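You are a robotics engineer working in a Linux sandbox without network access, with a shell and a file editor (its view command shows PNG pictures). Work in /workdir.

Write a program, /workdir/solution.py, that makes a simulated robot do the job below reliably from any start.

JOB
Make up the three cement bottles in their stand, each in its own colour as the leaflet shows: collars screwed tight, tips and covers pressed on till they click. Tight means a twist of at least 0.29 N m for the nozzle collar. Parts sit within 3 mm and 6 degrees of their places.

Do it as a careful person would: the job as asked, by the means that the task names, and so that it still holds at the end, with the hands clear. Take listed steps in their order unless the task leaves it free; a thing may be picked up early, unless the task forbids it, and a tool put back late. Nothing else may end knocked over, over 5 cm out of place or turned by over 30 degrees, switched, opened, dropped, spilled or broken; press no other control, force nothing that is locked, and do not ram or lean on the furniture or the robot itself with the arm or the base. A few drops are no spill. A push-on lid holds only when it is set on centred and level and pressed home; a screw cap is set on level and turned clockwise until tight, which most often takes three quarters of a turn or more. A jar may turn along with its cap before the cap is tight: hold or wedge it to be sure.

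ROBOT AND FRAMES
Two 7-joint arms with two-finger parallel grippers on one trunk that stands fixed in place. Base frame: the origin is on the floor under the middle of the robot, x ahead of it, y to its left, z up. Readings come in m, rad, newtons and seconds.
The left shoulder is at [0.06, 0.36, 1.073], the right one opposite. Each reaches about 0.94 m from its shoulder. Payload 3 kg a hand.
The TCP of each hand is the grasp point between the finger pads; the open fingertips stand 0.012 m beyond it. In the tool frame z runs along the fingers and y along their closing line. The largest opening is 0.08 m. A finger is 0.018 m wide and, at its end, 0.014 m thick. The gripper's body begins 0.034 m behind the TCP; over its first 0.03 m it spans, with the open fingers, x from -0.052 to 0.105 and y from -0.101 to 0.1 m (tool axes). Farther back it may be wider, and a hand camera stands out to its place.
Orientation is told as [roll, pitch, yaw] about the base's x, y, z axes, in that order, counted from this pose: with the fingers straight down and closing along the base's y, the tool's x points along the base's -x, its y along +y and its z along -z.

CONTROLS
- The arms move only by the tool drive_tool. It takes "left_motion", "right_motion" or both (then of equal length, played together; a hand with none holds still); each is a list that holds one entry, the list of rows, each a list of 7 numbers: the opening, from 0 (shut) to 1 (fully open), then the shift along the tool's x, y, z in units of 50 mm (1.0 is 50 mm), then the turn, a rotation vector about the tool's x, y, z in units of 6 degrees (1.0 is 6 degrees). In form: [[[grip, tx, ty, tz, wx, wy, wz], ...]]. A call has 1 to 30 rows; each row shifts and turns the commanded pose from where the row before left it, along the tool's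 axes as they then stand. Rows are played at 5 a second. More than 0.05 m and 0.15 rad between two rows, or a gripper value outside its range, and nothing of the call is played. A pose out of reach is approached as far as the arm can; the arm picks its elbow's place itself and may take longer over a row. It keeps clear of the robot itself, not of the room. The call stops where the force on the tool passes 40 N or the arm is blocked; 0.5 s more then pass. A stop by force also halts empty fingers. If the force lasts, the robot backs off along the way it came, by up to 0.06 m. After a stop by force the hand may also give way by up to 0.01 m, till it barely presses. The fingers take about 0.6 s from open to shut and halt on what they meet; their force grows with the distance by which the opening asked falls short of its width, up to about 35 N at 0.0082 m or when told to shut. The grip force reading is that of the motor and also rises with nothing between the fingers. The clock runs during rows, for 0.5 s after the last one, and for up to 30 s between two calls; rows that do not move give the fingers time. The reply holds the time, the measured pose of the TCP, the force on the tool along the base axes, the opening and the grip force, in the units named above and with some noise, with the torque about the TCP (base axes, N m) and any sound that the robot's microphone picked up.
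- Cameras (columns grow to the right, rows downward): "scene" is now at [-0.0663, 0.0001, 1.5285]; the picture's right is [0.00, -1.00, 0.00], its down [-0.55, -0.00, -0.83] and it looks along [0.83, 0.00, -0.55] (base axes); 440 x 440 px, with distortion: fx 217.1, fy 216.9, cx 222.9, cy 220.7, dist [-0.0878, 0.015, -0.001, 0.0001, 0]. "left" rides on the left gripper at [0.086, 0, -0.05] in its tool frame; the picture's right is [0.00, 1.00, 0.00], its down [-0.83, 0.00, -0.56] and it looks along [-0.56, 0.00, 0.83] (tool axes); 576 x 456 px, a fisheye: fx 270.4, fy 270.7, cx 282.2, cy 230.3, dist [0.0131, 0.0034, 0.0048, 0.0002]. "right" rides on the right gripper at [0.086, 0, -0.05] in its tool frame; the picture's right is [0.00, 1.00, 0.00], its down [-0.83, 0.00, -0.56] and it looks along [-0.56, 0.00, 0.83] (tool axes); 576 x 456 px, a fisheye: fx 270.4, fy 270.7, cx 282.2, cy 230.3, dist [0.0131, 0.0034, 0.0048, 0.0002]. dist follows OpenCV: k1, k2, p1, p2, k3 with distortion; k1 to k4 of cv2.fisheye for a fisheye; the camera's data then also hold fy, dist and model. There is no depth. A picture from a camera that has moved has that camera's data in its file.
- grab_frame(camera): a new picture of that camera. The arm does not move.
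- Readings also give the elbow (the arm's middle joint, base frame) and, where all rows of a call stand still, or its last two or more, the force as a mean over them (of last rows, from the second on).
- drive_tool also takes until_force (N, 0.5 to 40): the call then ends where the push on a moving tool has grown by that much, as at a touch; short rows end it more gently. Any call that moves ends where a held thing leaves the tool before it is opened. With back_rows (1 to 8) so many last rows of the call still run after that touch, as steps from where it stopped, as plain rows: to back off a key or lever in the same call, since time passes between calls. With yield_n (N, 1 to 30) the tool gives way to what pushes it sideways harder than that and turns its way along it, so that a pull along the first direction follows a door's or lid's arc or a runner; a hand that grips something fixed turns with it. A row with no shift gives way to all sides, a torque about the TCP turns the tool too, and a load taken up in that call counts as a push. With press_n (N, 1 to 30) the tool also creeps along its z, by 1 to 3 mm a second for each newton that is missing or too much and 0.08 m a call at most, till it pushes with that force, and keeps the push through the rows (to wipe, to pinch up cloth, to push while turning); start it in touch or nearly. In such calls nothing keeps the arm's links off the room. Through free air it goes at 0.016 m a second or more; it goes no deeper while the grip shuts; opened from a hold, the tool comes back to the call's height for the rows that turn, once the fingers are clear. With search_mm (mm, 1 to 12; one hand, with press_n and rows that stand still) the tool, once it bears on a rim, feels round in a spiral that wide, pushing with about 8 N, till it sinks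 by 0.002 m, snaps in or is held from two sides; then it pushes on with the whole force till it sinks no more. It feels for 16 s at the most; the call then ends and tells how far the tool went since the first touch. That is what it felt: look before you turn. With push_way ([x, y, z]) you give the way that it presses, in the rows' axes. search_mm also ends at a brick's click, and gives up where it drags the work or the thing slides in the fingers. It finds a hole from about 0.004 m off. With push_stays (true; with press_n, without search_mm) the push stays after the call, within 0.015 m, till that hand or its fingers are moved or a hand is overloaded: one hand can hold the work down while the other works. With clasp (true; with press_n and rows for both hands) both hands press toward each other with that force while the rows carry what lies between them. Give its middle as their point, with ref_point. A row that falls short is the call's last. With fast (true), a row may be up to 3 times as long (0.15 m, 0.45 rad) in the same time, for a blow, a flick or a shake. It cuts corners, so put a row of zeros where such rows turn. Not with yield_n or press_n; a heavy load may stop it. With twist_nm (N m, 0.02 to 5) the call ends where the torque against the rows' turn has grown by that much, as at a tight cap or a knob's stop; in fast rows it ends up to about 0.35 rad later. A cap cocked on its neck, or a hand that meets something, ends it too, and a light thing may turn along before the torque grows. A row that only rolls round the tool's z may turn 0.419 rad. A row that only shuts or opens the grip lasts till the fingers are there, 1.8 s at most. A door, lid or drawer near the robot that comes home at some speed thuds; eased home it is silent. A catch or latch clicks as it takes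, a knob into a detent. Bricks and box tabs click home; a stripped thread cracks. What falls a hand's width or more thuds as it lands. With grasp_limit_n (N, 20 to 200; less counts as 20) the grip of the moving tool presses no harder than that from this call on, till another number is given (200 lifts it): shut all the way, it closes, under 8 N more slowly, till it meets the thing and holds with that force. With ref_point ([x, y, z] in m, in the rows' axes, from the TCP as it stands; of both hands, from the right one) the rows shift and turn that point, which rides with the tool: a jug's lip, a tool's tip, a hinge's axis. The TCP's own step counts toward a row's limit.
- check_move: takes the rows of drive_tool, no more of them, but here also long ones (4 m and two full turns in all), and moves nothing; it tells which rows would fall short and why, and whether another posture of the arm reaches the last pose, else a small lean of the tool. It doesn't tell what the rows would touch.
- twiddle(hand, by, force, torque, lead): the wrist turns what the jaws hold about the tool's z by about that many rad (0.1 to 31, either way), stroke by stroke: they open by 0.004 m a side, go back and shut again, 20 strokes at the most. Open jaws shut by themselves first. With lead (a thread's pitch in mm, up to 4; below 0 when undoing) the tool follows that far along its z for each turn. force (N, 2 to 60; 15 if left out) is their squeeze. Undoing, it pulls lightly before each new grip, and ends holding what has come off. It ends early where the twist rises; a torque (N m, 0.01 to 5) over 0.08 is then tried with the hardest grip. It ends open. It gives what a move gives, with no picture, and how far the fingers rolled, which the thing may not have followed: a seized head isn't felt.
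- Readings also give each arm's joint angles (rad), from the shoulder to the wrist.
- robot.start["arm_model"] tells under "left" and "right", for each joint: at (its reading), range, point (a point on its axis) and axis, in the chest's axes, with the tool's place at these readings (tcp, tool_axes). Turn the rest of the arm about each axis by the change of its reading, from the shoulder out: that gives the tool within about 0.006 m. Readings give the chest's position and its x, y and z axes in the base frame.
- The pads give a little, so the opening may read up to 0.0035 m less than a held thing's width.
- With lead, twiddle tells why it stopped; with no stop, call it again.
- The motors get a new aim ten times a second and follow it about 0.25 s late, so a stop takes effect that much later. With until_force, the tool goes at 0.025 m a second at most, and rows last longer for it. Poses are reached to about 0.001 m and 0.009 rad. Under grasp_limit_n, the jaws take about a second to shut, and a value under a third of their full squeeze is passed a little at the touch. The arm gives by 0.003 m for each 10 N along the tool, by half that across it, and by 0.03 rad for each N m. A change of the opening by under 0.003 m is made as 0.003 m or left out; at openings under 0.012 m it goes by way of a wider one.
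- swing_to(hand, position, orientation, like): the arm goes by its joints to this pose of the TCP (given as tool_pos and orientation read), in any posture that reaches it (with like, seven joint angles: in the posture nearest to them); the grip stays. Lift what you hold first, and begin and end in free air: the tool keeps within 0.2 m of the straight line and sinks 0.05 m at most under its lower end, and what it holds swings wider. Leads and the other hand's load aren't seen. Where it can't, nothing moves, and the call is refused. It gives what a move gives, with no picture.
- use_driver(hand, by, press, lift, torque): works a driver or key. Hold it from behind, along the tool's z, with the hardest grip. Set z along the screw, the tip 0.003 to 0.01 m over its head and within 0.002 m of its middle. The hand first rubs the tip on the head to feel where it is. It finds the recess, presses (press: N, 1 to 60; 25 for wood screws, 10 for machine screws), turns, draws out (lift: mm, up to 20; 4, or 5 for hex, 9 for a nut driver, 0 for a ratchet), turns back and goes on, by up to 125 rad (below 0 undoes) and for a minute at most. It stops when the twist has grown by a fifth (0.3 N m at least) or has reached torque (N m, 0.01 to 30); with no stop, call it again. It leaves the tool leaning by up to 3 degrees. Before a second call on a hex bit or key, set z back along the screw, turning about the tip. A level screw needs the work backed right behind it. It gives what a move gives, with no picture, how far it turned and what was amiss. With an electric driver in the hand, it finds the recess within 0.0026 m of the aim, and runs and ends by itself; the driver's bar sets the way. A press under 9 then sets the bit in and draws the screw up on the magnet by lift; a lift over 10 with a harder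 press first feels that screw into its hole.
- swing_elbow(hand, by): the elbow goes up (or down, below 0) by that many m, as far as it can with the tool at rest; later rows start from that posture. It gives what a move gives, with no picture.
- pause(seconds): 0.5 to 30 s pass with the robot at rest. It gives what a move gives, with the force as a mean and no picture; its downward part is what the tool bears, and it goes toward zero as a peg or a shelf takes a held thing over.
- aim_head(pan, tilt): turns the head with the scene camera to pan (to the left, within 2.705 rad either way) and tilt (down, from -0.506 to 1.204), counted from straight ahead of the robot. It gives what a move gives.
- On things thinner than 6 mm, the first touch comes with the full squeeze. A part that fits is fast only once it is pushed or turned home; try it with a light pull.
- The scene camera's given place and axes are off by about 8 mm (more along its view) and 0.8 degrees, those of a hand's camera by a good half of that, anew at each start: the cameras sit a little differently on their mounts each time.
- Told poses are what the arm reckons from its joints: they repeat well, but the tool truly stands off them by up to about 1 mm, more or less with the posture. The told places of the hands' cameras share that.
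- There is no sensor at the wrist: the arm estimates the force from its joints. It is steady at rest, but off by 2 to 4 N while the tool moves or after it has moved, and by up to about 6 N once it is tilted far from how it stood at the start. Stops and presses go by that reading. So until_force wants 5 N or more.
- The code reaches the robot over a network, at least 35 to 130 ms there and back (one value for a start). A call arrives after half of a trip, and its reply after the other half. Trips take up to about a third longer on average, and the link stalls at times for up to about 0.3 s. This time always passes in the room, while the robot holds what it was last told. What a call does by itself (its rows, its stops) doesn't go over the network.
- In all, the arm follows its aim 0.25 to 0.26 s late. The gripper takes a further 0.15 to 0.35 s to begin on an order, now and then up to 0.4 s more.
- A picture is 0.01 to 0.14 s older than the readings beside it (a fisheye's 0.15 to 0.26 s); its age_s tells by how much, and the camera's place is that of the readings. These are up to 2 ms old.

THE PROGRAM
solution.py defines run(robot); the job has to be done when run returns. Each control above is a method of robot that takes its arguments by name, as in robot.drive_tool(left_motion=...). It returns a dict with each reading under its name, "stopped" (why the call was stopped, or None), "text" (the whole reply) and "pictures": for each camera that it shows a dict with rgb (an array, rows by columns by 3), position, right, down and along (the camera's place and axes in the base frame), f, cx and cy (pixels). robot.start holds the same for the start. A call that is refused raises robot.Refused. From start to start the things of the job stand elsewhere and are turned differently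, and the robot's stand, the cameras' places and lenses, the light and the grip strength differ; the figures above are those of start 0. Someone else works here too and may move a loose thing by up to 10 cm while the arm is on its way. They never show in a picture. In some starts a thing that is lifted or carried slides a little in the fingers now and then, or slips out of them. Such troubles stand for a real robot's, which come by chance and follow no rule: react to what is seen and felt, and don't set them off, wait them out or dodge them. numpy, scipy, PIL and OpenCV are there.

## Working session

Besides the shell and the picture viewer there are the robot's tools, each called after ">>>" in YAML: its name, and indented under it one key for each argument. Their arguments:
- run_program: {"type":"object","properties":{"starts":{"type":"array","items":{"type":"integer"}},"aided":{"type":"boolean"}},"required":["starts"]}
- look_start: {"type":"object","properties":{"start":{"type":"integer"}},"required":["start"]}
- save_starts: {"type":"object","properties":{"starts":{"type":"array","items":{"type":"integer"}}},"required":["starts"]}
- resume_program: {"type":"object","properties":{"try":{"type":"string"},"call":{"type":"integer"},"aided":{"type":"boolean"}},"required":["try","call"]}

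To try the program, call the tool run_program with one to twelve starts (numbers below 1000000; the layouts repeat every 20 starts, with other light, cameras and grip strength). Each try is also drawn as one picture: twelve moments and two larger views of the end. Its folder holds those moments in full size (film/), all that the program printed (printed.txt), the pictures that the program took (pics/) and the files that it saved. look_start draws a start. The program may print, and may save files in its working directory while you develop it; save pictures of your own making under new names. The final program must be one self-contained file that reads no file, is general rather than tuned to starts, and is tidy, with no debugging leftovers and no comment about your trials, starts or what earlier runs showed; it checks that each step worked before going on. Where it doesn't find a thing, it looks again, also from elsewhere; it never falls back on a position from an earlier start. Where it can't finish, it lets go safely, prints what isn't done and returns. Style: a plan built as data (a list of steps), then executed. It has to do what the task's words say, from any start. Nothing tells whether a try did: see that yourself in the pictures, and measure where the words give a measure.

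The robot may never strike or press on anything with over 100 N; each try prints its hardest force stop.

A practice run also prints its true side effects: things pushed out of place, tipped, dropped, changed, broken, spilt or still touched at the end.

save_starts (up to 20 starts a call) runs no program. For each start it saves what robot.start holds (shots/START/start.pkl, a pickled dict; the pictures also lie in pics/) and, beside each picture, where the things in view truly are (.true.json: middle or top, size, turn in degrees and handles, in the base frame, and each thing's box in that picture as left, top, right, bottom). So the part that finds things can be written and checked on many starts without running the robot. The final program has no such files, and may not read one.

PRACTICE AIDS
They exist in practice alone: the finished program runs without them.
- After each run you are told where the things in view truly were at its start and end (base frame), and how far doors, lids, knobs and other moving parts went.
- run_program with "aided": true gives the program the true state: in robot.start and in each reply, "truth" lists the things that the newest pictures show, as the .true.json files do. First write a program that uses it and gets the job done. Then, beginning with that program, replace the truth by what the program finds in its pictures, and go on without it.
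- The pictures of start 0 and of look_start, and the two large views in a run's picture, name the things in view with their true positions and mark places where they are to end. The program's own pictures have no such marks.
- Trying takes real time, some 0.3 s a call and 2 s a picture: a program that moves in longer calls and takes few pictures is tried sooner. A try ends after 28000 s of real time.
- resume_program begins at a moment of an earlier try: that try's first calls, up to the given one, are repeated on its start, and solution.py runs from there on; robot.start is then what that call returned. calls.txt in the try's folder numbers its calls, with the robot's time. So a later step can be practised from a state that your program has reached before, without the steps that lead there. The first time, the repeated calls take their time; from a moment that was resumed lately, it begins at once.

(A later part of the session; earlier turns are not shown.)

>>> run_program:
  starts: [30,31,32,33,34,35]
  aided: true

```text
start 30: the program ran to its end; ended at 2144 s after 1502 calls; force stops 1, the hardest at 40 N; side effects: none; picture: runs/052_start30/film.png
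truly, at the start (base frame, m): blue-banded bottle middle [0.72, 0.385, 0.766], turned -90.0 degrees; green-banded bottle middle [0.81, 0.33, 0.766], turned -90.0 degrees; yellow-banded bottle middle [0.81, 0.435, 0.766], turned -90.0 degrees; nozzle collar middle [0.83, -0.305, 0.743], turned -90.0 degrees; dispensing tip middle [0.75, -0.235, 0.752], turned -90.0 degrees; tip cover middle [0.68, -0.285, 0.75], turned -90.0 degrees; nozzle collar middle [0.83, -0.185, 0.743], turned -90.0 degrees; dispensing tip middle [0.75, -0.285, 0.752], turned -90.0 degrees; tip cover middle [0.68, -0.235, 0.75], turned -90.0 degrees; nozzle collar middle [0.83, -0.245, 0.743], turned -90.0 degrees; dispensing tip middle [0.75, -0.185, 0.752], turned -90.0 degrees; tip cover middle [0.68, -0.185, 0.75], turned -90.0 degrees; bottle stand middle [0.755, 0.055, 0.742], turned -90.0 degrees; cement bottle board middle [0.75, 0.055, 0.73], turned -90.0 degrees
truly, at the end (base frame, m): blue-banded bottle middle [0.755, 0.13, 0.772], turned -105.0 degrees; green-banded bottle middle [0.754, 0.055, 0.772], turned -104.0 degrees; yellow-banded bottle middle [0.755, -0.02, 0.772], turned -135.0 degrees; nozzle collar middle [0.636, 0.059, 0.738], turned -174.0 degrees; dispensing tip middle [0.75, -0.235, 0.752], turned -90.0 degrees; tip cover middle [0.637, 0.115, 0.734], turned -120.0 degrees; nozzle collar middle [0.754, 0.055, 0.823], turned -30.0 degrees; dispensing tip middle [0.711, 0.016, 0.744], turned -120.0 degrees; tip cover middle [0.68, -0.235, 0.75], turned -90.0 degrees; nozzle collar middle [0.646, 0.026, 0.743], turned -80.0 degrees; dispensing tip middle [0.633, -0.066, 0.734], turned -61.0 degrees; tip cover middle [0.68, -0.185, 0.75], turned -90.0 degrees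; bottle stand middle [0.755, 0.055, 0.742], turned -90.0 degrees; cement bottle board middle [0.75, 0.055, 0.73], turned -90.0 degrees

start 31: the program ran to its end; ended at 1783 s after 1286 calls; force stops 0; side effects: none; picture: runs/052_start31/film.png
truly, at the start (base frame, m): blue-banded bottle middle [0.72, 0.385, 0.766], turned -90.0 degrees; green-banded bottle middle [0.81, 0.33, 0.766], turned -90.0 degrees; yellow-banded bottle middle [0.81, 0.435, 0.766], turned -90.0 degrees; nozzle collar middle [0.83, -0.305, 0.743], turned -90.0 degrees; dispensing tip middle [0.75, -0.235, 0.752], turned -90.0 degrees; tip cover middle [0.68, -0.285, 0.75], turned -90.0 degrees; nozzle collar middle [0.83, -0.185, 0.743], turned -90.0 degrees; dispensing tip middle [0.75, -0.285, 0.752], turned -90.0 degrees; tip cover middle [0.68, -0.235, 0.75], turned -90.0 degrees; nozzle collar middle [0.83, -0.245, 0.743], turned -90.0 degrees; dispensing tip middle [0.75, -0.185, 0.752], turned -90.0 degrees; tip cover middle [0.68, -0.185, 0.75], turned -90.0 degrees; bottle stand middle [0.755, 0.055, 0.742], turned -90.0 degrees; cement bottle board middle [0.75, 0.055, 0.73], turned -90.0 degrees
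truly, at the end (base frame, m): blue-banded bottle middle [0.755, 0.129, 0.772], turned -105.0 degrees; green-banded bottle middle [0.756, 0.054, 0.772], turned -105.0 degrees; yellow-banded bottle middle [0.755, -0.021, 0.772], turned -135.0 degrees; nozzle collar middle [0.755, 0.129, 0.823], turned -150.0 degrees; dispensing tip middle [0.735, 0.091, 0.772], turned -150.0 degrees; tip cover middle [0.68, -0.285, 0.75], turned -90.0 degrees; nozzle collar middle [0.756, 0.054, 0.823], turned 82.0 degrees; dispensing tip middle [0.711, 0.064, 0.744], turned -149.0 degrees; tip cover middle [0.68, -0.235, 0.75], turned -90.0 degrees; nozzle collar middle [0.635, 0.058, 0.738], turned 41.0 degrees; dispensing tip middle [0.75, -0.185, 0.752], turned -90.0 degrees; tip cover middle [0.67, 0.076, 0.734], turned -102.0 degrees; bottle stand middle [0.755, 0.055, 0.742], turned -90.0 degrees; cement bottle board middle [0.75, 0.055, 0.73], turned -90.0 degrees

start 32: the program ran to its end; ended at 1137 s after 880 calls; force stops 0; side effects: none; picture: runs/052_start32/film.png
truly, at the start (base frame, m): blue-banded bottle middle [0.72, 0.385, 0.766], turned -90.0 degrees; green-banded bottle middle [0.81, 0.33, 0.766], turned -90.0 degrees; yellow-banded bottle middle [0.81, 0.435, 0.766], turned -90.0 degrees; nozzle collar middle [0.83, -0.305, 0.743], turned -90.0 degrees; dispensing tip middle [0.75, -0.235, 0.752], turned -90.0 degrees; tip cover middle [0.68, -0.285, 0.75], turned -90.0 degrees; nozzle collar middle [0.83, -0.185, 0.743], turned -90.0 degrees; dispensing tip middle [0.75, -0.285, 0.752], turned -90.0 degrees; tip cover middle [0.68, -0.235, 0.75], turned -90.0 degrees; nozzle collar middle [0.83, -0.245, 0.743], turned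 -90.0 degrees; dispensing tip middle [0.75, -0.185, 0.752], turned -90.0 degrees; tip cover middle [0.68, -0.185, 0.75], turned -90.0 degrees; bottle stand middle [0.755, 0.055, 0.742], turned -90.0 degrees; cement bottle board middle [0.75, 0.055, 0.73], turned -90.0 degrees
truly, at the end (base frame, m): blue-banded bottle middle [0.755, 0.129, 0.772], turned -105.0 degrees; green-banded bottle middle [0.755, 0.055, 0.772], turned -106.0 degrees; yellow-banded bottle middle [0.755, -0.021, 0.772], turned -135.0 degrees; nozzle collar middle [0.699, 0.153, 0.738], turned -98.0 degrees; dispensing tip middle [0.75, -0.235, 0.752], turned -90.0 degrees; tip cover middle [0.635, 0.054, 0.734], turned 151.0 degrees; nozzle collar middle [0.755, 0.055, 0.823], turned -75.0 degrees; dispensing tip middle [0.741, 0.007, 0.772], turned -160.0 degrees; tip cover middle [0.68, -0.235, 0.75], turned -90.0 degrees; nozzle collar middle [0.755, -0.021, 0.823], turned -60.0 degrees; dispensing tip middle [0.611, 0.067, 0.734], turned -117.0 degrees; tip cover middle [0.68, -0.185, 0.75], turned -90.0 degrees; bottle stand middle [0.755, 0.055, 0.742], turned -90.0 degrees; cement bottle board middle [0.75, 0.055, 0.73], turned -90.0 degrees

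start 33: the program ran to its end; ended at 1624 s after 1130 calls; force stops 1, the hardest at 47 N; side effects: bottle yellow collar is still touched; picture: runs/052_start33/film.png
truly, at the start (base frame, m): blue-banded bottle middle [0.72, 0.385, 0.766], turned -90.0 degrees; green-banded bottle middle [0.81, 0.33, 0.766], turned -90.0 degrees; yellow-banded bottle middle [0.81, 0.435, 0.766], turned -90.0 degrees; nozzle collar middle [0.83, -0.305, 0.743], turned -90.0 degrees; dispensing tip middle [0.75, -0.235, 0.752], turned -90.0 degrees; tip cover middle [0.68, -0.285, 0.75], turned -90.0 degrees; nozzle collar middle [0.83, -0.185, 0.743], turned -90.0 degrees; dispensing tip middle [0.75, -0.285, 0.752], turned -90.0 degrees; tip cover middle [0.68, -0.235, 0.75], turned -90.0 degrees; nozzle collar middle [0.83, -0.245, 0.743], turned -90.0 degrees; dispensing tip middle [0.75, -0.185, 0.752], turned -90.0 degrees; tip cover middle [0.68, -0.185, 0.75], turned -90.0 degrees; bottle stand middle [0.755, 0.055, 0.742], turned -90.0 degrees; cement bottle board middle [0.75, 0.055, 0.73], turned -90.0 degrees
truly, at the end (base frame, m): blue-banded bottle middle [0.754, 0.131, 0.772], turned -103.0 degrees; green-banded bottle middle [0.755, 0.056, 0.772], turned -104.0 degrees; yellow-banded bottle middle [0.756, -0.02, 0.772], turned -134.0 degrees; nozzle collar middle [0.754, 0.131, 0.823], turned -150.0 degrees; dispensing tip middle [0.75, -0.235, 0.752], turned -90.0 degrees; tip cover middle [0.68, -0.285, 0.75], turned -90.0 degrees; nozzle collar middle [0.755, 0.056, 0.823], turned 37.0 degrees; dispensing tip middle [0.75, -0.285, 0.752], turned -90.0 degrees; tip cover middle [0.68, -0.235, 0.75], turned -90.0 degrees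; nozzle collar middle [0.66, 0.067, 0.998], turned 68.0 degrees; dispensing tip middle [0.75, -0.185, 0.752], turned -90.0 degrees; tip cover middle [0.68, -0.185, 0.75], turned -90.0 degrees; bottle stand middle [0.755, 0.055, 0.742], turned -90.0 degrees; cement bottle board middle [0.75, 0.055, 0.73], turned -90.0 degrees
Traceback (most recent call last):
  File "solution.py", line 1578, in run
    try: _run0(robot)
         ~~~~~^^^^^^^
  File "<string>", line 39, in _run0
  File "<string>", line 39, in <genexpr>
  File "solution.py", line 1573, in attempt
    return _attempt0(job, words, action, *a)
  File "solution.py", line 1392, in attempt
    action(job, *arguments)
    ~~~~~~^^^^^^^^^^^^^^^^^
  File "<string>", line 27, in _fetch
  File "solution.py", line 1062, in pick
    witness = self.look_at_loose(part)
  File "solution.py", line 1041, in look_at_loose
    expected, stance = part.middle, self.stance_for_looking(part)
                                    ~~~~~~~~~~~~~~~~~~~~~~~^^^^^^
  File "solution.py", line 1028, in stance_for_looking
    grasp = self.choose_grasp(part)
  File "solution.py", line 1504, in _choose
    t = time.process_time(); st = _choose0(self, part); hand = st.hand
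                                  ~~~~~~~~^^^^^^^^^^^^
  File "solution.py", line 1008, in choose_grasp
    stance = (part.stands or not part.tried) and self.stance_for(part, part.base.at(part.kind.seat))
                                                                       ~~~~~~~~~~~~^^^^^^^^^^^^^^^^
  File "solution.py", line 712, in at
    return self.foot + self.axes[:, 2] * height
           ~~~~~~~~~~^~~~~~~~~~~~~~~~~~~~~~~~~~
TypeError: unsupported operand type(s) for +: 'NoneType' and 'float'

start 34: the program ran to its end; ended at 1252 s after 951 calls; force stops 0; side effects: none; picture: runs/052_start34/film.png
truly, at the start (base frame, m): blue-banded bottle middle [0.72, 0.385, 0.766], turned -90.0 degrees; green-banded bottle middle [0.81, 0.33, 0.766], turned -90.0 degrees; yellow-banded bottle middle [0.81, 0.435, 0.766], turned -90.0 degrees; nozzle collar middle [0.83, -0.305, 0.743], turned -90.0 degrees; dispensing tip middle [0.75, -0.235, 0.752], turned -90.0 degrees; tip cover middle [0.68, -0.285, 0.75], turned -90.0 degrees; nozzle collar middle [0.83, -0.185, 0.743], turned -90.0 degrees; dispensing tip middle [0.75, -0.285, 0.752], turned -90.0 degrees; tip cover middle [0.68, -0.235, 0.75], turned -90.0 degrees; nozzle collar middle [0.83, -0.245, 0.743], turned -90.0 degrees; dispensing tip middle [0.75, -0.185, 0.752], turned -90.0 degrees; tip cover middle [0.68, -0.185, 0.75], turned -90.0 degrees; bottle stand middle [0.755, 0.055, 0.742], turned -90.0 degrees; cement bottle board middle [0.75, 0.055, 0.73], turned -90.0 degrees
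truly, at the end (base frame, m): blue-banded bottle middle [0.752, 0.154, 0.772], turned -112.0 degrees; green-banded bottle middle [0.753, 0.078, 0.772], turned -104.0 degrees; yellow-banded bottle middle [0.755, 0.009, 0.778], turned -128.0 degrees; nozzle collar middle [0.752, 0.154, 0.823], turned -134.0 degrees; dispensing tip middle [0.633, 0.113, 0.744], turned -143.0 degrees; tip cover middle [0.68, -0.285, 0.75], turned -90.0 degrees; nozzle collar middle [0.69, 0.036, 0.738], turned -132.0 degrees; dispensing tip middle [0.75, -0.285, 0.752], turned -90.0 degrees; tip cover middle [0.742, 0.041, 0.762], turned -169.0 degrees; nozzle collar middle [0.755, 0.018, 0.828], turned -49.0 degrees; dispensing tip middle [0.634, -0.037, 0.744], turned -89.0 degrees; tip cover middle [0.68, -0.185, 0.75], turned -90.0 degrees; cement bottle board middle [0.75, 0.055, 0.73], turned -90.0 degrees; bottle stand middle [0.753, 0.079, 0.742], turned -89.0 degrees

start 35: the program ran to its end; ended at 1380 s after 1096 calls; force stops 1, the hardest at 40 N; side effects: none; picture: runs/052_start35/film.png
truly, at the start (base frame, m): blue-banded bottle middle [0.72, 0.385, 0.766], turned -90.0 degrees; green-banded bottle middle [0.81, 0.33, 0.766], turned -90.0 degrees; yellow-banded bottle middle [0.81, 0.435, 0.766], turned -90.0 degrees; nozzle collar middle [0.83, -0.305, 0.743], turned -90.0 degrees; dispensing tip middle [0.75, -0.235, 0.752], turned -90.0 degrees; tip cover middle [0.68, -0.285, 0.75], turned -90.0 degrees; nozzle collar middle [0.83, -0.185, 0.743], turned -90.0 degrees; dispensing tip middle [0.75, -0.285, 0.752], turned -90.0 degrees; tip cover middle [0.68, -0.235, 0.75], turned -90.0 degrees; nozzle collar middle [0.83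, -0.245, 0.743], turned -90.0 degrees; dispensing tip middle [0.75, -0.185, 0.752], turned -90.0 degrees; tip cover middle [0.68, -0.185, 0.75], turned -90.0 degrees; bottle stand middle [0.755, 0.055, 0.742], turned -90.0 degrees; cement bottle board middle [0.75, 0.055, 0.73], turned -90.0 degrees
truly, at the end (base frame, m): blue-banded bottle middle [0.756, 0.13, 0.772], turned -107.0 degrees; green-banded bottle middle [0.755, 0.055, 0.772], turned -105.0 degrees; yellow-banded bottle middle [0.754, -0.019, 0.772], turned -134.0 degrees; nozzle collar middle [0.756, 0.13, 0.823], turned -75.0 degrees; dispensing tip middle [0.75, -0.235, 0.752], turned -90.0 degrees; tip cover middle [0.715, 0.113, 0.742], turned -138.0 degrees; nozzle collar middle [0.755, 0.055, 0.823], turned -30.0 degrees; dispensing tip middle [0.724, 0.043, 0.772], turned -135.0 degrees; tip cover middle [0.68, -0.235, 0.75], turned -90.0 degrees; nozzle collar middle [0.754, -0.019, 0.823], turned 139.0 degrees; dispensing tip middle [0.75, -0.185, 0.752], turned -90.0 degrees; tip cover middle [0.68, -0.185, 0.75], turned -90.0 degrees; bottle stand middle [0.755, 0.055, 0.742], turned -90.0 degrees; cement bottle board middle [0.75, 0.055, 0.73], turned -90.0 degrees; leaflet middle [1.066, 0.134, 0.853], turned -87.0 degrees
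```

```bash
cd /workdir && for s in 30 31 32 33 34 35; do echo "--- $s"; grep -E "^(DROP|RESULT|collar|fetch|seat|clear|back)" runs/052_start$s/log.txt | grep -v "is not between the fingers" | cut -c1-150; done
```

```text
--- 30
DROP blue collar at [-15.3 -61.6  33.2]
collar blue: the blue collar cannot be brought upright
collar blue: the blue collar cannot be brought upright
RESULT blue collar False
RESULT green collar True
DROP yellow collar at [-33.  -43.7  14.1]
collar yellow: the right hand was stopped: stopped in row 1 (right hand): the force on the tool passed its limit at 40 N (the readings are from after 
collar yellow: the hand met something on its way to the yellow collar
RESULT yellow collar False
DROP blue cover at [-41.6 -16.   21.3]
RESULT blue cover True
DROP green tip at [-41.9 -38.2  27.3]
fetch green tip: the green tip is not where it was seen
fetch green tip: the green tip is not where it was seen
RESULT green tip False
DROP yellow tip at [-26.5 -36.9  11.9]
RESULT yellow tip True
--- 31
RESULT blue collar True
DROP green collar at [-33.6  17.3  32. ]
collar green: the green collar is not where it was seen
RESULT green collar True
DROP yellow collar at [ 7.8 19.9 33.7]
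collar yellow: the yellow bottle was not where it was expected
collar yellow: the yellow bottle was not where it was expected
RESULT yellow collar False
DROP blue tip at [-18.5 -38.4  35. ]
fetch blue tip: no hand can get at the blue tip
fetch blue tip: no hand can get at the blue tip
RESULT blue tip False
DROP green tip at [-40.3  12.   23.4]
fetch green tip: the green tip is not under the open fingers
fetch green tip: no hand can get at the green tip
RESULT green tip False
DROP yellow cover at [-25.8 -28.3  16.2]
RESULT yellow cover True
--- 32
DROP blue collar at [-19.6  11.3  34.6]
collar blue: the blue collar is not where it was seen
collar blue: the blue collar is not where it was seen
RESULT blue collar False
DROP green collar at [-19.1 -30.9  15.3]
RESULT green collar True
RESULT yellow collar True
DROP blue cover at [-7.4 15.  31.7]
RESULT blue cover True
DROP green tip at [-11.6 -50.1  28.3]
fetch green tip: no hand can get at the green tip
fetch green tip: no hand can get at the green tip
RESULT green tip False
DROP yellow tip at [-32.1 -50.2  12.5]
RESULT yellow tip True
--- 33
RESULT blue collar True
DROP green collar at [-28.3 -13.1  30.7]
collar green: the green collar cannot be brought upright
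RESULT green collar True
DROP yellow collar at [  8.1 -25.   19.5]
collar yellow: the hand met something on its way to the yellow collar
collar yellow: the yellow bottle was not where it was expected
clear: the left hand was stopped: stopped in row 2 (left hand): the force on the tool passed its limit at 47 N (the readings are from after the stop) 
clear: swing_to was refused: it found no way there; nothing moved
clear: swing_to was refused: it found no way there; nothing moved
RESULT yellow collar False
fetch blue tip: swing_to was refused: it found no way there; nothing moved
fetch blue tip: swing_to was refused: it found no way there; nothing moved
fetch blue tip: swing_to was refused: it found no way there; nothing moved
clear: swing_to was refused: it found no way there; nothing moved
clear: swing_to was refused: it found no way there; nothing moved
clear: swing_to was refused: it found no way there; nothing moved
RESULT blue tip False
fetch green cover: swing_to was refused: it found no way there; nothing moved
fetch green cover: swing_to was refused: it found no way there; nothing moved
fetch green cover: swing_to was refused: it found no way there; nothing moved
clear: swing_to was refused: it found no way there; nothing moved
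clear: swing_to was refused: it found no way there; nothing moved
clear: swing_to was refused: it found no way there; nothing moved
RESULT green cover False
--- 34
RESULT blue collar True
DROP green collar at [-39.4 -20.3  19.4]
collar green: the green collar is not where it was seen
collar green: the green collar is not where it was seen
RESULT green collar False
DROP yellow collar at [-22.8 -11.2  15.9]
RESULT yellow collar True
DROP blue tip at [-36.9 -69.1  25.9]
RESULT blue tip True
DROP green cover at [ -0.7 -57.6  10.5]
fetch green cover: the right hand was stopped: stopped in row 4 (right hand): the held thing left the tool; the commanded pose is now the measured one
fetch green cover: no hand can get at the green cover
RESULT green cover False
DROP yellow tip at [-22.1 -67.9  31.7]
RESULT yellow tip True
--- 35
DROP blue collar at [-35.1 -33.1  24.5]
RESULT blue collar True
RESULT green collar True
DROP yellow collar at [ -2.5 -22.6  21.8]
collar yellow: the right hand was stopped: stopped in row 1 (right hand): the force on the tool passed its limit at 40 N (the readings are from after 
RESULT yellow collar True
DROP blue cover at [-39.5 -16.7  20. ]
fetch blue cover: no hand can get at the blue cover
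fetch blue cover: the blue cover is not under the open fingers
RESULT blue cover False
DROP green tip at [-31.7  -7.9  30.2]
fetch green tip: the right hand fell 115 mm short of its aim
fetch green tip: the right hand fell 136 mm short of its aim
clear: the right hand fell 136 mm short of its aim
clear: the right hand fell 136 mm short of its aim
clear: the right hand fell 135 mm short of its aim
RESULT green tip False
fetch yellow tip: the right hand fell 134 mm short of its aim
fetch yellow tip: the right hand fell 134 mm short of its aim
fetch yellow tip: the right hand fell 133 mm short of its aim
clear: the right hand fell 134 mm short of its aim
clear: the right hand fell 133 mm short of its aim
clear: the right hand fell 134 mm short of its aim
RESULT yellow tip False
```

```bash
cd /workdir && f(){ echo "--- $1 $2"; grep -A$3 "DROP $2" runs/052_start$1/log.txt | grep -v "search cpu\|back off\|not between" | sed 's/stopped in row \([0-9]*\) ([a-z]* hand): the force on the tool changed.*/TOUCH/; s/ q \[[^]]*\]//; s/(\[0.7[0-9]*, [-0-9.]*, 0.8[0-9]*\], [0-9]*, [-0-9.]*), //g' | cut -c1-165; }; f 30 "blue collar" 48; f 30 "yellow collar" 36; f 33 "green collar" 30
```

```text
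--- 30 blue collar
DROP blue collar at [-15.3 -61.6  33.2]
== #239 t=275 real 430 cpu 33: collar blue
      found blue collar [664.5 138.5 738.9] iou 0.83 err [-1.4 -0.4  0.9] tilt 90.0/121 yaw 154.0
   #265 examine blue collar True [651.7 142.6 738.9] dir 151 err [-0.3 -1.4  0.9] tilt 111.0/121 yaw 154.0
   grasp blue collar left cost 0.09 yaw -30 lean 0 cam 0.00 bend 0.54 open 32 askew 0.01 cpu 12.4
   #286 drive_tool TOUCH
   #286 release blue collar at [640.8  51.  742.3] yaw -30 lean 0 w 25.7 bend 0.60 err [ 0.5 -2.  -0.4] tilt 110.6/120 yaw 179.0
      found blue collar [645.1  52.6 740.5] iou 0.82 err [-3.8  0.6  2.5] tilt 90.0/121 yaw 171.0
   #317 examine blue collar True [634.6  56.  738.7] dir 161 err [-0.4 -1.   0.7] tilt 106.1/121 yaw 171.0
   grasp blue collar left cost 0.21 yaw -15 lean 0 cam 0.00 bend 0.58 open 33 askew 0.07 cpu 15.8
   #340 drive_tool TOUCH
   #340 release blue collar at [640.1  52.  741. ] yaw -30 lean 0 w 27.0 bend 0.58 err [-1.  -3.1 -1.3] tilt 106.2/118 yaw 171.0
      found blue collar [644.2  48.6 736.6] iou 0.83 err [-0.1  1.1 -0.4] tilt 90.0/121 yaw 180.0
   #368 examine blue collar True [633.8  56.6 737.3] dir 118 err [ 0.8 -0.4  0.3] tilt 119.7/121 yaw 180.0
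   grasp blue collar left cost 0.15 yaw -60 lean 0 cam 0.00 bend 0.58 open 32 askew 0.03 cpu 14.7
   #400 drive_tool TOUCH
   #400 release blue collar at [640.   52.3 742.8] yaw -30 lean 0 w 25.1 bend 0.59 err [ 0.2 -1.   0.3] tilt 119.6/120 yaw -148.0
      found blue collar [644.8  51.3 741. ] iou 0.82 err [-4.1  0.3  4. ] tilt 90.0/121 yaw -148.0
   #429 examine blue collar True [635.1  55.6 737.5] dir 149 err [ 0.1 -0.4  0.5] tilt 118.8/121 yaw -148.0
   grasp blue collar left cost 0.04 yaw -30 lean 0 cam 0.00 bend 0.58 open 32 askew 0.01 cpu 14.1
   #459 drive_tool TOUCH
   #459 release blue collar at [640.2  51.9 742.4] yaw -30 lean 1 w 24.8 bend 0.60 err [-0.8 -0.3 -0.9] tilt 118.7/120 yaw -148.0
      found blue collar [645.5  50.7 740.2] iou 0.83 err [-4.4  0.8  3.2] tilt 90.0/121 yaw -148.0
   #488 examine blue collar True [636.3  55.4 736.5] dir 151 err [ 0.3  0.4 -0.5] tilt 119.3/121 yaw -148.0
   grasp blue collar left cost 0.05 yaw -30 lean 0 cam 0.00 bend 0.59 open 32 askew 0.01 cpu 15.7
   #517 drive_tool TOUCH
   #517 release blue collar at [639.6  51.5 742.8] yaw -30 lean 0 w 24.8 bend 0.59 err [ 0.  -0.8 -0.1] tilt 119.0/120 yaw -147.0
collar blue: the blue collar cannot be brought upright
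== #521 t=714 real 1073 cpu 134: collar blue
      found blue collar [645.4  50.1 739.9] iou 0.82 err [-3.5  0.2  2.9] tilt 90.0/121 yaw -147.0
   #546 examine blue collar True [635.6  55.2 736.6] dir 151 err [ 0.6  0.2 -0.4] tilt 118.8/121 yaw -147.0
   grasp blue collar left cost 0.06 yaw -30 lean 0 cam 0.00 bend 0.58 open 32 askew 0.02 cpu 14.3
   #573 drive_tool TOUCH
   #573 release blue collar at [639.9  52.  741.2] yaw -30 lean 0 w 25.1 bend 0.58 err [ 0.2 -0.3 -2.1] tilt 119.3/122 yaw -148.0
      found blue collar [644.9  50.6 740. ] iou 0.82 err [-4.   0.6  3. ] tilt 90.0/121 yaw -147.0
   #601 examine blue collar True [635.1  54.8 737.2] dir 152 err [ 0.1 -0.2  0.2] tilt 118.2/121 yaw -147.0
   grasp blue collar left cost 0.09 yaw -30 lean 0 cam 0.00 bend 0.58 open 32 askew 0.03 cpu 15.6
   #631 drive_tool TOUCH
   #631 release blue collar at [640.1  52.  742.6] yaw -30 lean 0 w 24.8 bend 0.58 err [ 0.5 -0.4 -0.1] tilt 118.8/121 yaw -147.0
--- 30 yellow collar
DROP yellow collar at [-33.  -43.7  14.1]
== #883 t=1247 real 1837 cpu 248: collar yellow
      found yellow collar [ 728.4 -122.9  733.8] iou 0.86 err [ 1.  -0.1 -4.2] tilt 90.0/121 yaw 42.0
   #899 examine yellow collar True [ 721.  -108.2  734.1] dir 91 err [ 1.   1.8 -3.9] tilt 119.0/121 yaw 42.0
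   grasp yellow collar right cost 0.20 yaw 90 lean 0 cam 0.00 bend 0.71 open 32 askew 0.02 cpu 13.9
   #918 drive_tool stopped in row 1 (right hand): the force on the tool passed its limit at 40 N (the reading ['stops so far: 1, the hardest at 40 N']
collar yellow: the right hand was stopped: stopped in row 1 (right hand): the force on the tool passed its limit at 40 N (the readings are from after the stop); the 
== #919 t=1301 real 1921 cpu 268: collar yellow
   #925 drive_tool TOUCH
   #925 release yellow collar at [639.2  51.1 762.6] yaw 120 lean 1 w 25.9 bend 0.73 err [-0.2 -1.6 -6.6] tilt 118.9/119 yaw 109.0
      found yellow collar [645.2  26.  727.9] iou 0.91 err [-0.8  0.  -0.3] tilt 0.0/0 yaw -80.0
   grasp yellow collar right cost 0.74 yaw -15 lean 14 cam -0.25 bend 0.43 open 46 askew 0.00 cpu 2.4
   #961 yellow collar ok [646.3  25.7 727.6] moved 1.1 m 0.95 sh 0.97 err [ 0.1 -0.3 -0.7] tilt 0.5/0 yaw -80.0
   grasp yellow collar right cost 0.74 yaw -15 lean 14 cam -0.25 bend 0.43 open 46 askew 0.00 cpu 2.3
   #970 drive_tool TOUCH
collar yellow: the hand met something on its way to the yellow collar
== #971 t=1370 real 2011 cpu 278: clear
RESULT yellow collar False
== #975 t=1377 real 2018 cpu 278: fetch blue cover
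   grasp blue cover right cost 1.22 yaw 90 lean 23 cam -0.39 bend 0.46 open 33 askew 0.00 cpu 0.8
   #986 blue cover ok [ 679.8 -284.6  735.7] moved 1.9 m 0.97 sh 0.95 err [-0.2  0.7 -0.3] tilt 1.4/0 yaw -90.0
   grasp blue cover right cost 1.14 yaw 90 lean 23 cam -0.39 bend 0.45 open 33 askew 0.00 cpu 1.0
   #1002 drive_tool  ['heard: thud', 'stops so far: 1, the hardest at 40 N']
DROP blue cover at [-41.6 -16.   21.3]
== #1005 t=1415 real 2071 cpu 281: fetch blue cover
      found blue cover [674.9 120.1 735.1] iou 0.80 err [ 2.  -0.7  1.1] tilt 90.0/89 yaw -109.0
   #1030 examine blue cover True [685.4 116.  734.2] dir 149 err [-0.6  0.   0.2] tilt 104.7/89 yaw -109.0
   grasp blue cover left cost 0.17 yaw -30 lean 0 cam 0.00 bend 0.63 open 20 askew 0.01 cpu 15.5
--- 33 green collar
DROP green collar at [-28.3 -13.1  30.7]
== #277 t=323 real 506 cpu 35: collar green
      found green collar [605.9 -51.5 733.4] iou 0.85 err [ 2.3 -0.9 -4.6] tilt 90.0/121 yaw -47.0
   #308 examine green collar True [602.9 -37.2 736.5] dir 100 err [ 1.9 -1.2 -1.5] tilt 107.8/121 yaw -47.0
   grasp green collar left cost 0.31 yaw -75 lean 0 cam 0.00 bend 0.63 open 33 askew 0.08 cpu 15.7
   #336 drive_tool TOUCH
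   #336 release green collar at [642.7  50.4 740.3] yaw -30 lean 0 w 25.7 bend 0.60 err [ 1.4 -0.5 -4. ] tilt 107.6/120 yaw -74.0
      found green collar [650.   50.6 739.5] iou 0.82 err [-0.8  0.6  2.5] tilt 90.0/121 yaw -81.0
   #364 examine green collar True [637.3  55.3 736.9] dir 169 err [ 0.3  0.3 -0.1] tilt 113.9/121 yaw -81.0
   grasp green collar left cost 0.20 yaw -15 lean 0 cam 0.00 bend 0.59 open 33 askew 0.07 cpu 14.9
   #391 drive_tool TOUCH
   #391 release green collar at [641.1  50.6 742. ] yaw -30 lean 0 w 25.0 bend 0.58 err [ 0.2 -0.6 -0. ] tilt 114.5/121 yaw -94.0
      found green collar [648.4  48.6 739.9] iou 0.84 err [-1.5 -0.3  2.9] tilt 90.0/121 yaw -95.0
   #418 examine green collar True [636.6  54.4 736.5] dir 151 err [ 0.6  0.4 -0.5] tilt 118.1/121 yaw -95.0
   grasp green collar left cost 0.06 yaw -30 lean 0 cam 0.00 bend 0.59 open 32 askew 0.02 cpu 13.7
   #446 drive_tool TOUCH
   #446 release green collar at [641.1  51.4 741.9] yaw -30 lean 0 w 25.0 bend 0.58 err [ 0.7 -0.1 -0.6] tilt 118.0/120 yaw -94.0
      found green collar [647.1  49.1 741.6] iou 0.83 err [-2.7  0.1  4.6] tilt 90.0/121 yaw -94.0
   #474 examine green collar True [636.9  54.1 737.4] dir 154 err [0.9 0.1 0.4] tilt 117.6/121 yaw -94.0
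   grasp green collar left cost 0.17 yaw -30 lean 0 cam 0.00 bend 0.59 open 33 askew 0.06 cpu 15.3
   #504 drive_tool TOUCH
   #504 release green collar at [641.6  51.  741.5] yaw -30 lean 0 w 25.0 bend 0.60 err [ 0.7 -0.1 -0.8] tilt 117.2/120 yaw -94.0
      found green collar [647.   48.9 740.6] iou 0.84 err [-1.9 -0.1  3.6] tilt 90.0/121 yaw -93.0
   #533 examine green collar True [636.5  54.4 736.5] dir 153 err [ 1.5  0.4 -0.5] tilt 117.7/121 yaw -93.0
```

```bash
cd /workdir && grep -h -A6 "examine [a-z]* collar" runs/04[0-5]*/log.txt | grep -v "search cpu\|back off\|not between" | sed 's/stopped in row \([0-9]*\) ([a-z]* hand): the force on the tool changed.*/TOUCH/; s/ q \[[^]]*\]//' | cut -c1-165 | head -30; grep -c "examine [a-z]* collar" runs/0[34]*/log.txt | grep -v ":0"; diff /tmp/src_ctx9_b/d_things.py src/d_things.py
```

```text
81c81,82
<     POSES = [np.eye(3)] + [axes_along(np.array([np.cos(a), np.sin(a), 0])) for a in np.arange(18) * np.pi / 9]
---
>     POSES = [np.eye(3)] + [turn(UP * 2 * np.pi * n / count) @ turn([0, np.radians(lean), 0])
>                            for lean, count in ((90, 18), (55, 14), (28, 10)) for n in range(count)]
86c87
<         self.state, self.tried = LOOSE, []
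---
>         self.state, self.tried, self.misses = LOOSE, [], 0
118a120,124
>     def is_in(self, view):
>         """Whether the view shows the part's colour in its place or, where that is turned away, its outline."""
>         matched = fit([view], [self.shape], self.colour, self.foot, self.axes, [2 * MM] * 3 + [0.05] * 3, reach=3 * MM)[2]
>         return self.shown([view], self.foot, self.axes) > 0.35 or matched > 0.45
> 
129c135
<         """Like measure, for a part that has fallen over: either end may be its top, and either may lie higher."""
---
>         """Like measure, for a part that lies or leans: either end may be its top, and its slope is in doubt."""
131,132c137,138
<         for sense, slope in product((1, -1), (0.0, 0.3, -0.3)):
<             axes = axes_along(unit(sense * unit(self.axes[:, 2] * [1, 1, 0]) + slope * UP))
---
>         for end, slope in product((0.0, np.pi), (0.0, 0.3, -0.3)):
>             axes = axes_along(axes_along(self.axes[:, 2]) @ turn([0, end + slope, 0])[:, 2])
```

```bash
cd /workdir && f(){ echo "--- $1 $2"; grep -A$3 "DROP $2" runs/052_start$1/log.txt | grep -v "search cpu\|back off\|not between\|not found" | sed 's/stopped in row \([0-9]*\) ([a-z]* hand): the force on the tool changed.*/TOUCH/; s/ q \[[^]]*\]//; s/(\[0.7[0-9]*, [-0-9.]*, 0.8[0-9]*\], [0-9]*, [-0-9.]*), //g' | cut -c1-150; }; f 31 "yellow collar" 22; f 33 "yellow collar" 34; f 35 "yellow collar" 12; f 35 "green tip" 12; f 34 "green cover" 12; f 32 "blue collar" 24; f 34 "green collar" 24
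```

```text
--- 31 yellow collar
DROP yellow collar at [ 7.8 19.9 33.7]
== #641 t=850 real 1232 cpu 108: collar yellow
      found yellow collar [857.6 -21.6 743.2] iou 0.69 err [-13.2  -6.6   5.2] tilt 90.0/121 yaw 56.0
   #681 examine yellow collar True [853.4 -18.6 741.8] dir 178 err [-2.6 -3.6  3.8] tilt 74.9/121 yaw 56.0
   grasp yellow collar right cost 5.07 yaw 45 lean 32 cam -0.52 bend 0.55 open 38 askew 0.71 cpu 3.6
   #709 yellow bottle NO [755.2 -22.2 732.7] moved 1.7 m 0.66 sh 0.00 err [-0.1 -0.3 -1.3] tilt 1.3/0 yaw -135.0
   #723 stand NO [755.5  54.4 755.6] yaw 0.2 m 0.70 [([0.755, 0.055, 0.742], -90.0)]
   #723 stand NO [ 505.7  114.7 1073.7] yaw -21.0 m 0.00 [([0.755, 0.055, 0.742], -90.0)]
   #723 stand NO [ 511.7  105.9 1061.8] yaw -21.0 m 0.00 [([0.755, 0.055, 0.742], -90.0)]
   #730 stand NO [ 485.5  295.3 1112. ] yaw -15.0 m 0.00 [([0.755, 0.055, 0.742], -90.0)]
   #730 stand NO [ 545.2  288.4 1043.4] yaw 12.1 m 0.01 [([0.755, 0.055, 0.742], -90.0)]
   #730 stand NO [779.5  20.3 722.8] yaw 0.2 m 0.39 [([0.755, 0.055, 0.742], -90.0)]
   #730 stand NO [ 456.4  296.8 1191.9] yaw 0.0 m 0.00 [([0.755, 0.055, 0.742], -90.0)]
   #737 stand ok [753.8  56.1 755.6] yaw 0.2 m 0.77 [([0.755, 0.055, 0.742], -90.0)]
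collar yellow: the yellow bottle was not where it was expected
== #737 t=986 real 1455 cpu 134: collar yellow
   #750 yellow bottle NO [756.3 -23.5 733.5] moved 5.1 m 0.73 sh 0.00 err [ 0.  -0.5 -0.6] tilt 3.6/0 yaw -135.0
--- 33 yellow collar
DROP yellow collar at [  8.1 -25.   19.5]
== #889 t=1263 real 1809 cpu 224: collar yellow
      found yellow collar [783.8 -82.7 736.2] iou 0.86 err [ 2.5 -0.2 -1.8] tilt 90.0/121 yaw 61.0
   #904 examine yellow collar True [768.8 -90.6 740.8] dir -141 err [-1.2  1.4  2.8] tilt 67.6/121 yaw 61.0
   grasp yellow collar right cost 1.59 yaw 60 lean 0 cam 0.00 bend 0.89 open 35 askew 0.33 cpu 11.4
   #930 drive_tool TOUCH
   #930 release yellow collar at [639.3  50.6 749.2] yaw 135 lean 53 w 26.1 bend 0.40 err [-2.6 -0.5  3. ] tilt 13.2/71 yaw -42.0
      found yellow collar [684.   21.  736.9] iou 0.82 err [ 1.7 -0.5 -1.1] tilt 90.0/121 yaw 57.0
   #969 examine yellow collar True [671.7  31.1 735.7] dir 107 err [ 0.7  0.1 -2.3] tilt 123.5/121 yaw 57.0
   grasp yellow collar left cost 1.23 yaw -30 lean 0 cam 0.00 bend 0.69 open 36 askew 0.57 cpu 17.2
   #994 release yellow collar at [641.9  50.8 742.6] yaw -30 lean 0 w 28.1 bend 0.59 err [-3.  -3.4 -6.9] tilt 131.7/114 yaw 57.0
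      found yellow collar [643.3  44.9 735.1] iou 0.84 err [ 2.9 -1.3 -2.9] tilt 90.0/121 yaw 120.0
   #1021 examine yellow collar True [631.1  58.  739.9] dir 120 err [-1.9 -1.   1.9] tilt 67.9/121 yaw 120.0
   grasp yellow collar right cost 0.83 yaw 120 lean 54 cam 0.81 bend 0.67 open 46 askew 0.00 cpu 0.9
   #1033 drive_tool TOUCH
collar yellow: the hand met something on its way to the yellow collar
== #1034 t=1492 real 2102 cpu 271: collar yellow
   #1051 examine yellow collar True [628.9  56.3 744.8] dir 143 err [-4.1 -2.7  6.8] tilt 45.5/121 yaw 120.0
   grasp yellow collar left cost 0.24 yaw -30 lean 0 cam 0.00 bend 0.57 open 33 askew 0.08 cpu 15.9
   #1084 yellow bottle NO [757.6 -17.4 733.9] moved 3.7 m 0.71 sh 0.00 err [-0.1  0.7 -0.2] tilt 3.7/0 yaw -134.0
   #1099 stand NO [756.6  54.  755.2] yaw -0.1 m 0.68 [([0.755, 0.055, 0.742], -90.0)]
   #1099 stand NO [ 506.7  114.5 1074.3] yaw -21.0 m 0.00 [([0.755, 0.055, 0.742], -90.0)]
   #1099 stand NO [ 510.1  103.  1066.1] yaw -18.0 m 0.00 [([0.755, 0.055, 0.742], -90.0)]
   #1106 stand NO [ 481.5  298.  1119. ] yaw -15.0 m 0.00 [([0.755, 0.055, 0.742], -90.0)]
   #1106 stand NO [754.9  54.8 756.9] yaw -0.1 m 0.69 [([0.755, 0.055, 0.742], -90.0)]
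   #1106 stand NO [ 467.   294.4 1184.6] yaw 3.0 m 0.00 [([0.755, 0.055, 0.742], -90.0)]
   #1113 stand ok [757.5  54.7 753.8] yaw -0.2 m 0.72 [([0.755, 0.055, 0.742], -90.0)]
collar yellow: the yellow bottle was not where it was expected
--- 35 yellow collar
DROP yellow collar at [ -2.5 -22.6  21.8]
== #502 t=578 real 894 cpu 73: collar yellow
      found yellow collar [ 735.7 -161.4  744.8] iou 0.80 err [0.  9.1 2.8] tilt 90.0/87 yaw -2.0
   #525 examine yellow collar True [ 752.6 -154.8  736.7] dir 36 err [ 5.6  6.2 -5.3] tilt 73.3/87 yaw -2.0
   grasp yellow collar right cost 4.69 yaw 90 lean 0 cam 0.00 bend 0.75 open 39 askew 0.78 cpu 9.9
   #547 drive_tool stopped in row 1 (right hand): the force on the tool passed its limit at 40 N (the reading ['stops so far: 1, the hardest at 40 N']
collar yellow: the right hand was stopped: stopped in row 1 (right hand): the force on the tool passed its limit at 40 N (the readings are from after 
--- 35 green tip
DROP green tip at [-31.7  -7.9  30.2]
== #954 t=1190 real 1794 cpu 190: fetch green tip
--- 34 green cover
DROP green cover at [ -0.7 -57.6  10.5]
== #768 t=998 real 1449 cpu 115: fetch green cover
      found green cover [738.   26.4 766.2] iou 0.71 err [-4.5 -1.4  4.2] tilt 90.0/89 yaw -171.0
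   #788 examine green cover True [745.8  13.7 762.1] dir 100 err [ 0.8 -0.3  0.1] tilt 90.0/89 yaw -171.0
   grasp green cover right cost 2.42 yaw 90 lean 0 cam 0.00 bend 1.03 open 23 askew 0.18 cpu 8.8
   #791 drive_tool stopped in row 4 (right hand): the held thing left the tool; the commanded pose is now the []
fetch green cover: the right hand was stopped: stopped in row 4 (right hand): the held thing left the tool; the commanded pose is now the measured one
== #792 t=1038 real 1519 cpu 129: fetch green cover
   #809 examine green cover False [745.8  13.7 762.1] dir 100 err [  3.8 -27.3   0.1] tilt 90.0/89 yaw -169.0
--- 32 blue collar
DROP blue collar at [-19.6  11.3  34.6]
== #234 t=277 real 434 cpu 35: collar blue
      found blue collar [739.8  94.2 780.7] iou 0.60 err [ 33.4 -46.   42.7] tilt 90.0/121 yaw -98.0
   #276 examine blue collar False [732.4 107.  780.7] dir 120 err [ 33.4 -46.   42.7] tilt 90.0/121 yaw -98.0
      found blue collar [706.9 139.2 753.8] iou 0.72 err [ -3.  -19.1  24.2] tilt 55.0/121 yaw -98.0
   #288 examine blue collar True [700.6 147.9 754.7] dir -151 err [ 1.6 -5.1 16.7] tilt 25.7/121 yaw -98.0
   #297 examine blue collar True [703.8 149.4 748.2] dir 173 err [ 4.8 -3.6 10.2] tilt 5.2/121 yaw -98.0
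   grasp blue collar right cost 1.92 yaw 0 lean 23 cam -0.39 bend 0.56 open 46 askew 0.01 cpu 0.7
   grasp blue collar right cost 1.92 yaw 0 lean 23 cam -0.39 bend 0.56 open 46 askew 0.01 cpu 0.9
   #314 blue collar NO [707.8 151.6 733.6] moved 3.5 m 0.38 sh 0.99 err [ 7.3 -1.4 10.3] tilt 5.7/121 yaw -98.0
      found blue collar [700.4 143.7 755.3] iou 0.68 err [  4.1 -21.1  25.7] tilt 55.0/121 yaw -98.0
collar blue: the blue collar is not where it was seen
== #315 t=382 real 579 cpu 52: collar blue
   #329 examine blue collar False [703.1 131.9 763.7] dir -77 err [  4.1 -21.1  25.7] tilt 55.0/121 yaw -98.0
      found blue collar [711.5 142.1 732.3] iou 0.56 err [ 12.5 -10.9   9. ] tilt 0.0/121 yaw -98.0
   grasp blue collar right cost 1.63 yaw 0 lean 17 cam -0.30 bend 0.70 open 32 askew 0.00 cpu 11.0
--- 34 green collar
DROP green collar at [-39.4 -20.3  19.4]
== #386 t=470 real 718 cpu 54: collar green
      found green collar [692.7  31.1 745.9] iou 0.60 err [16.6  0.2  7.9] tilt 90.0/121 yaw -132.0
   #431 examine green collar False [706.6  36.2 745.9] dir 20 err [16.6  0.2  7.9] tilt 90.0/121 yaw -132.0
      found green collar [695.3  34.8 729.7] iou 0.80 err [ 5.3 -1.2  6.4] tilt 0.0/121 yaw -132.0
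   grasp green collar right cost 1.15 yaw 0 lean 23 cam -0.39 bend 0.27 open 46 askew 0.00 cpu 0.8
   #449 green collar NO [697.6  36.7 732.4] moved 4.1 m 0.44 sh 0.95 err [7.7 0.4 9.1] tilt 1.1/121 yaw -132.0
      found green collar [696.2  37.8 724.7] iou 0.81 err [6.2 1.8 1.5] tilt 0.0/121 yaw -132.0
   grasp green collar right cost 1.22 yaw 0 lean 23 cam -0.39 bend 0.27 open 46 askew 0.00 cpu 0.8
   #461 green collar NO [696.5  35.9 736.8] moved 12.2 m 0.26 sh 0.84 err [ 6.3  0.1 13.5] tilt 1.0/121 yaw -132.0
      found green collar [801.7  54.3 766.9] iou 0.70 err [97.8 13.2 28.9] tilt 90.0/121 yaw -132.0
   #478 examine green collar False [787.8  49.2 766.9] dir -160 err [97.8 13.2 28.9] tilt 90.0/121 yaw -132.0
      found green collar [697.6  37.4 736.6] iou 0.91 err [ 7.6  1.4 13.3] tilt 0.0/121 yaw -132.0
collar green: the green collar is not where it was seen
== #479 t=599 real 889 cpu 70: collar green
```

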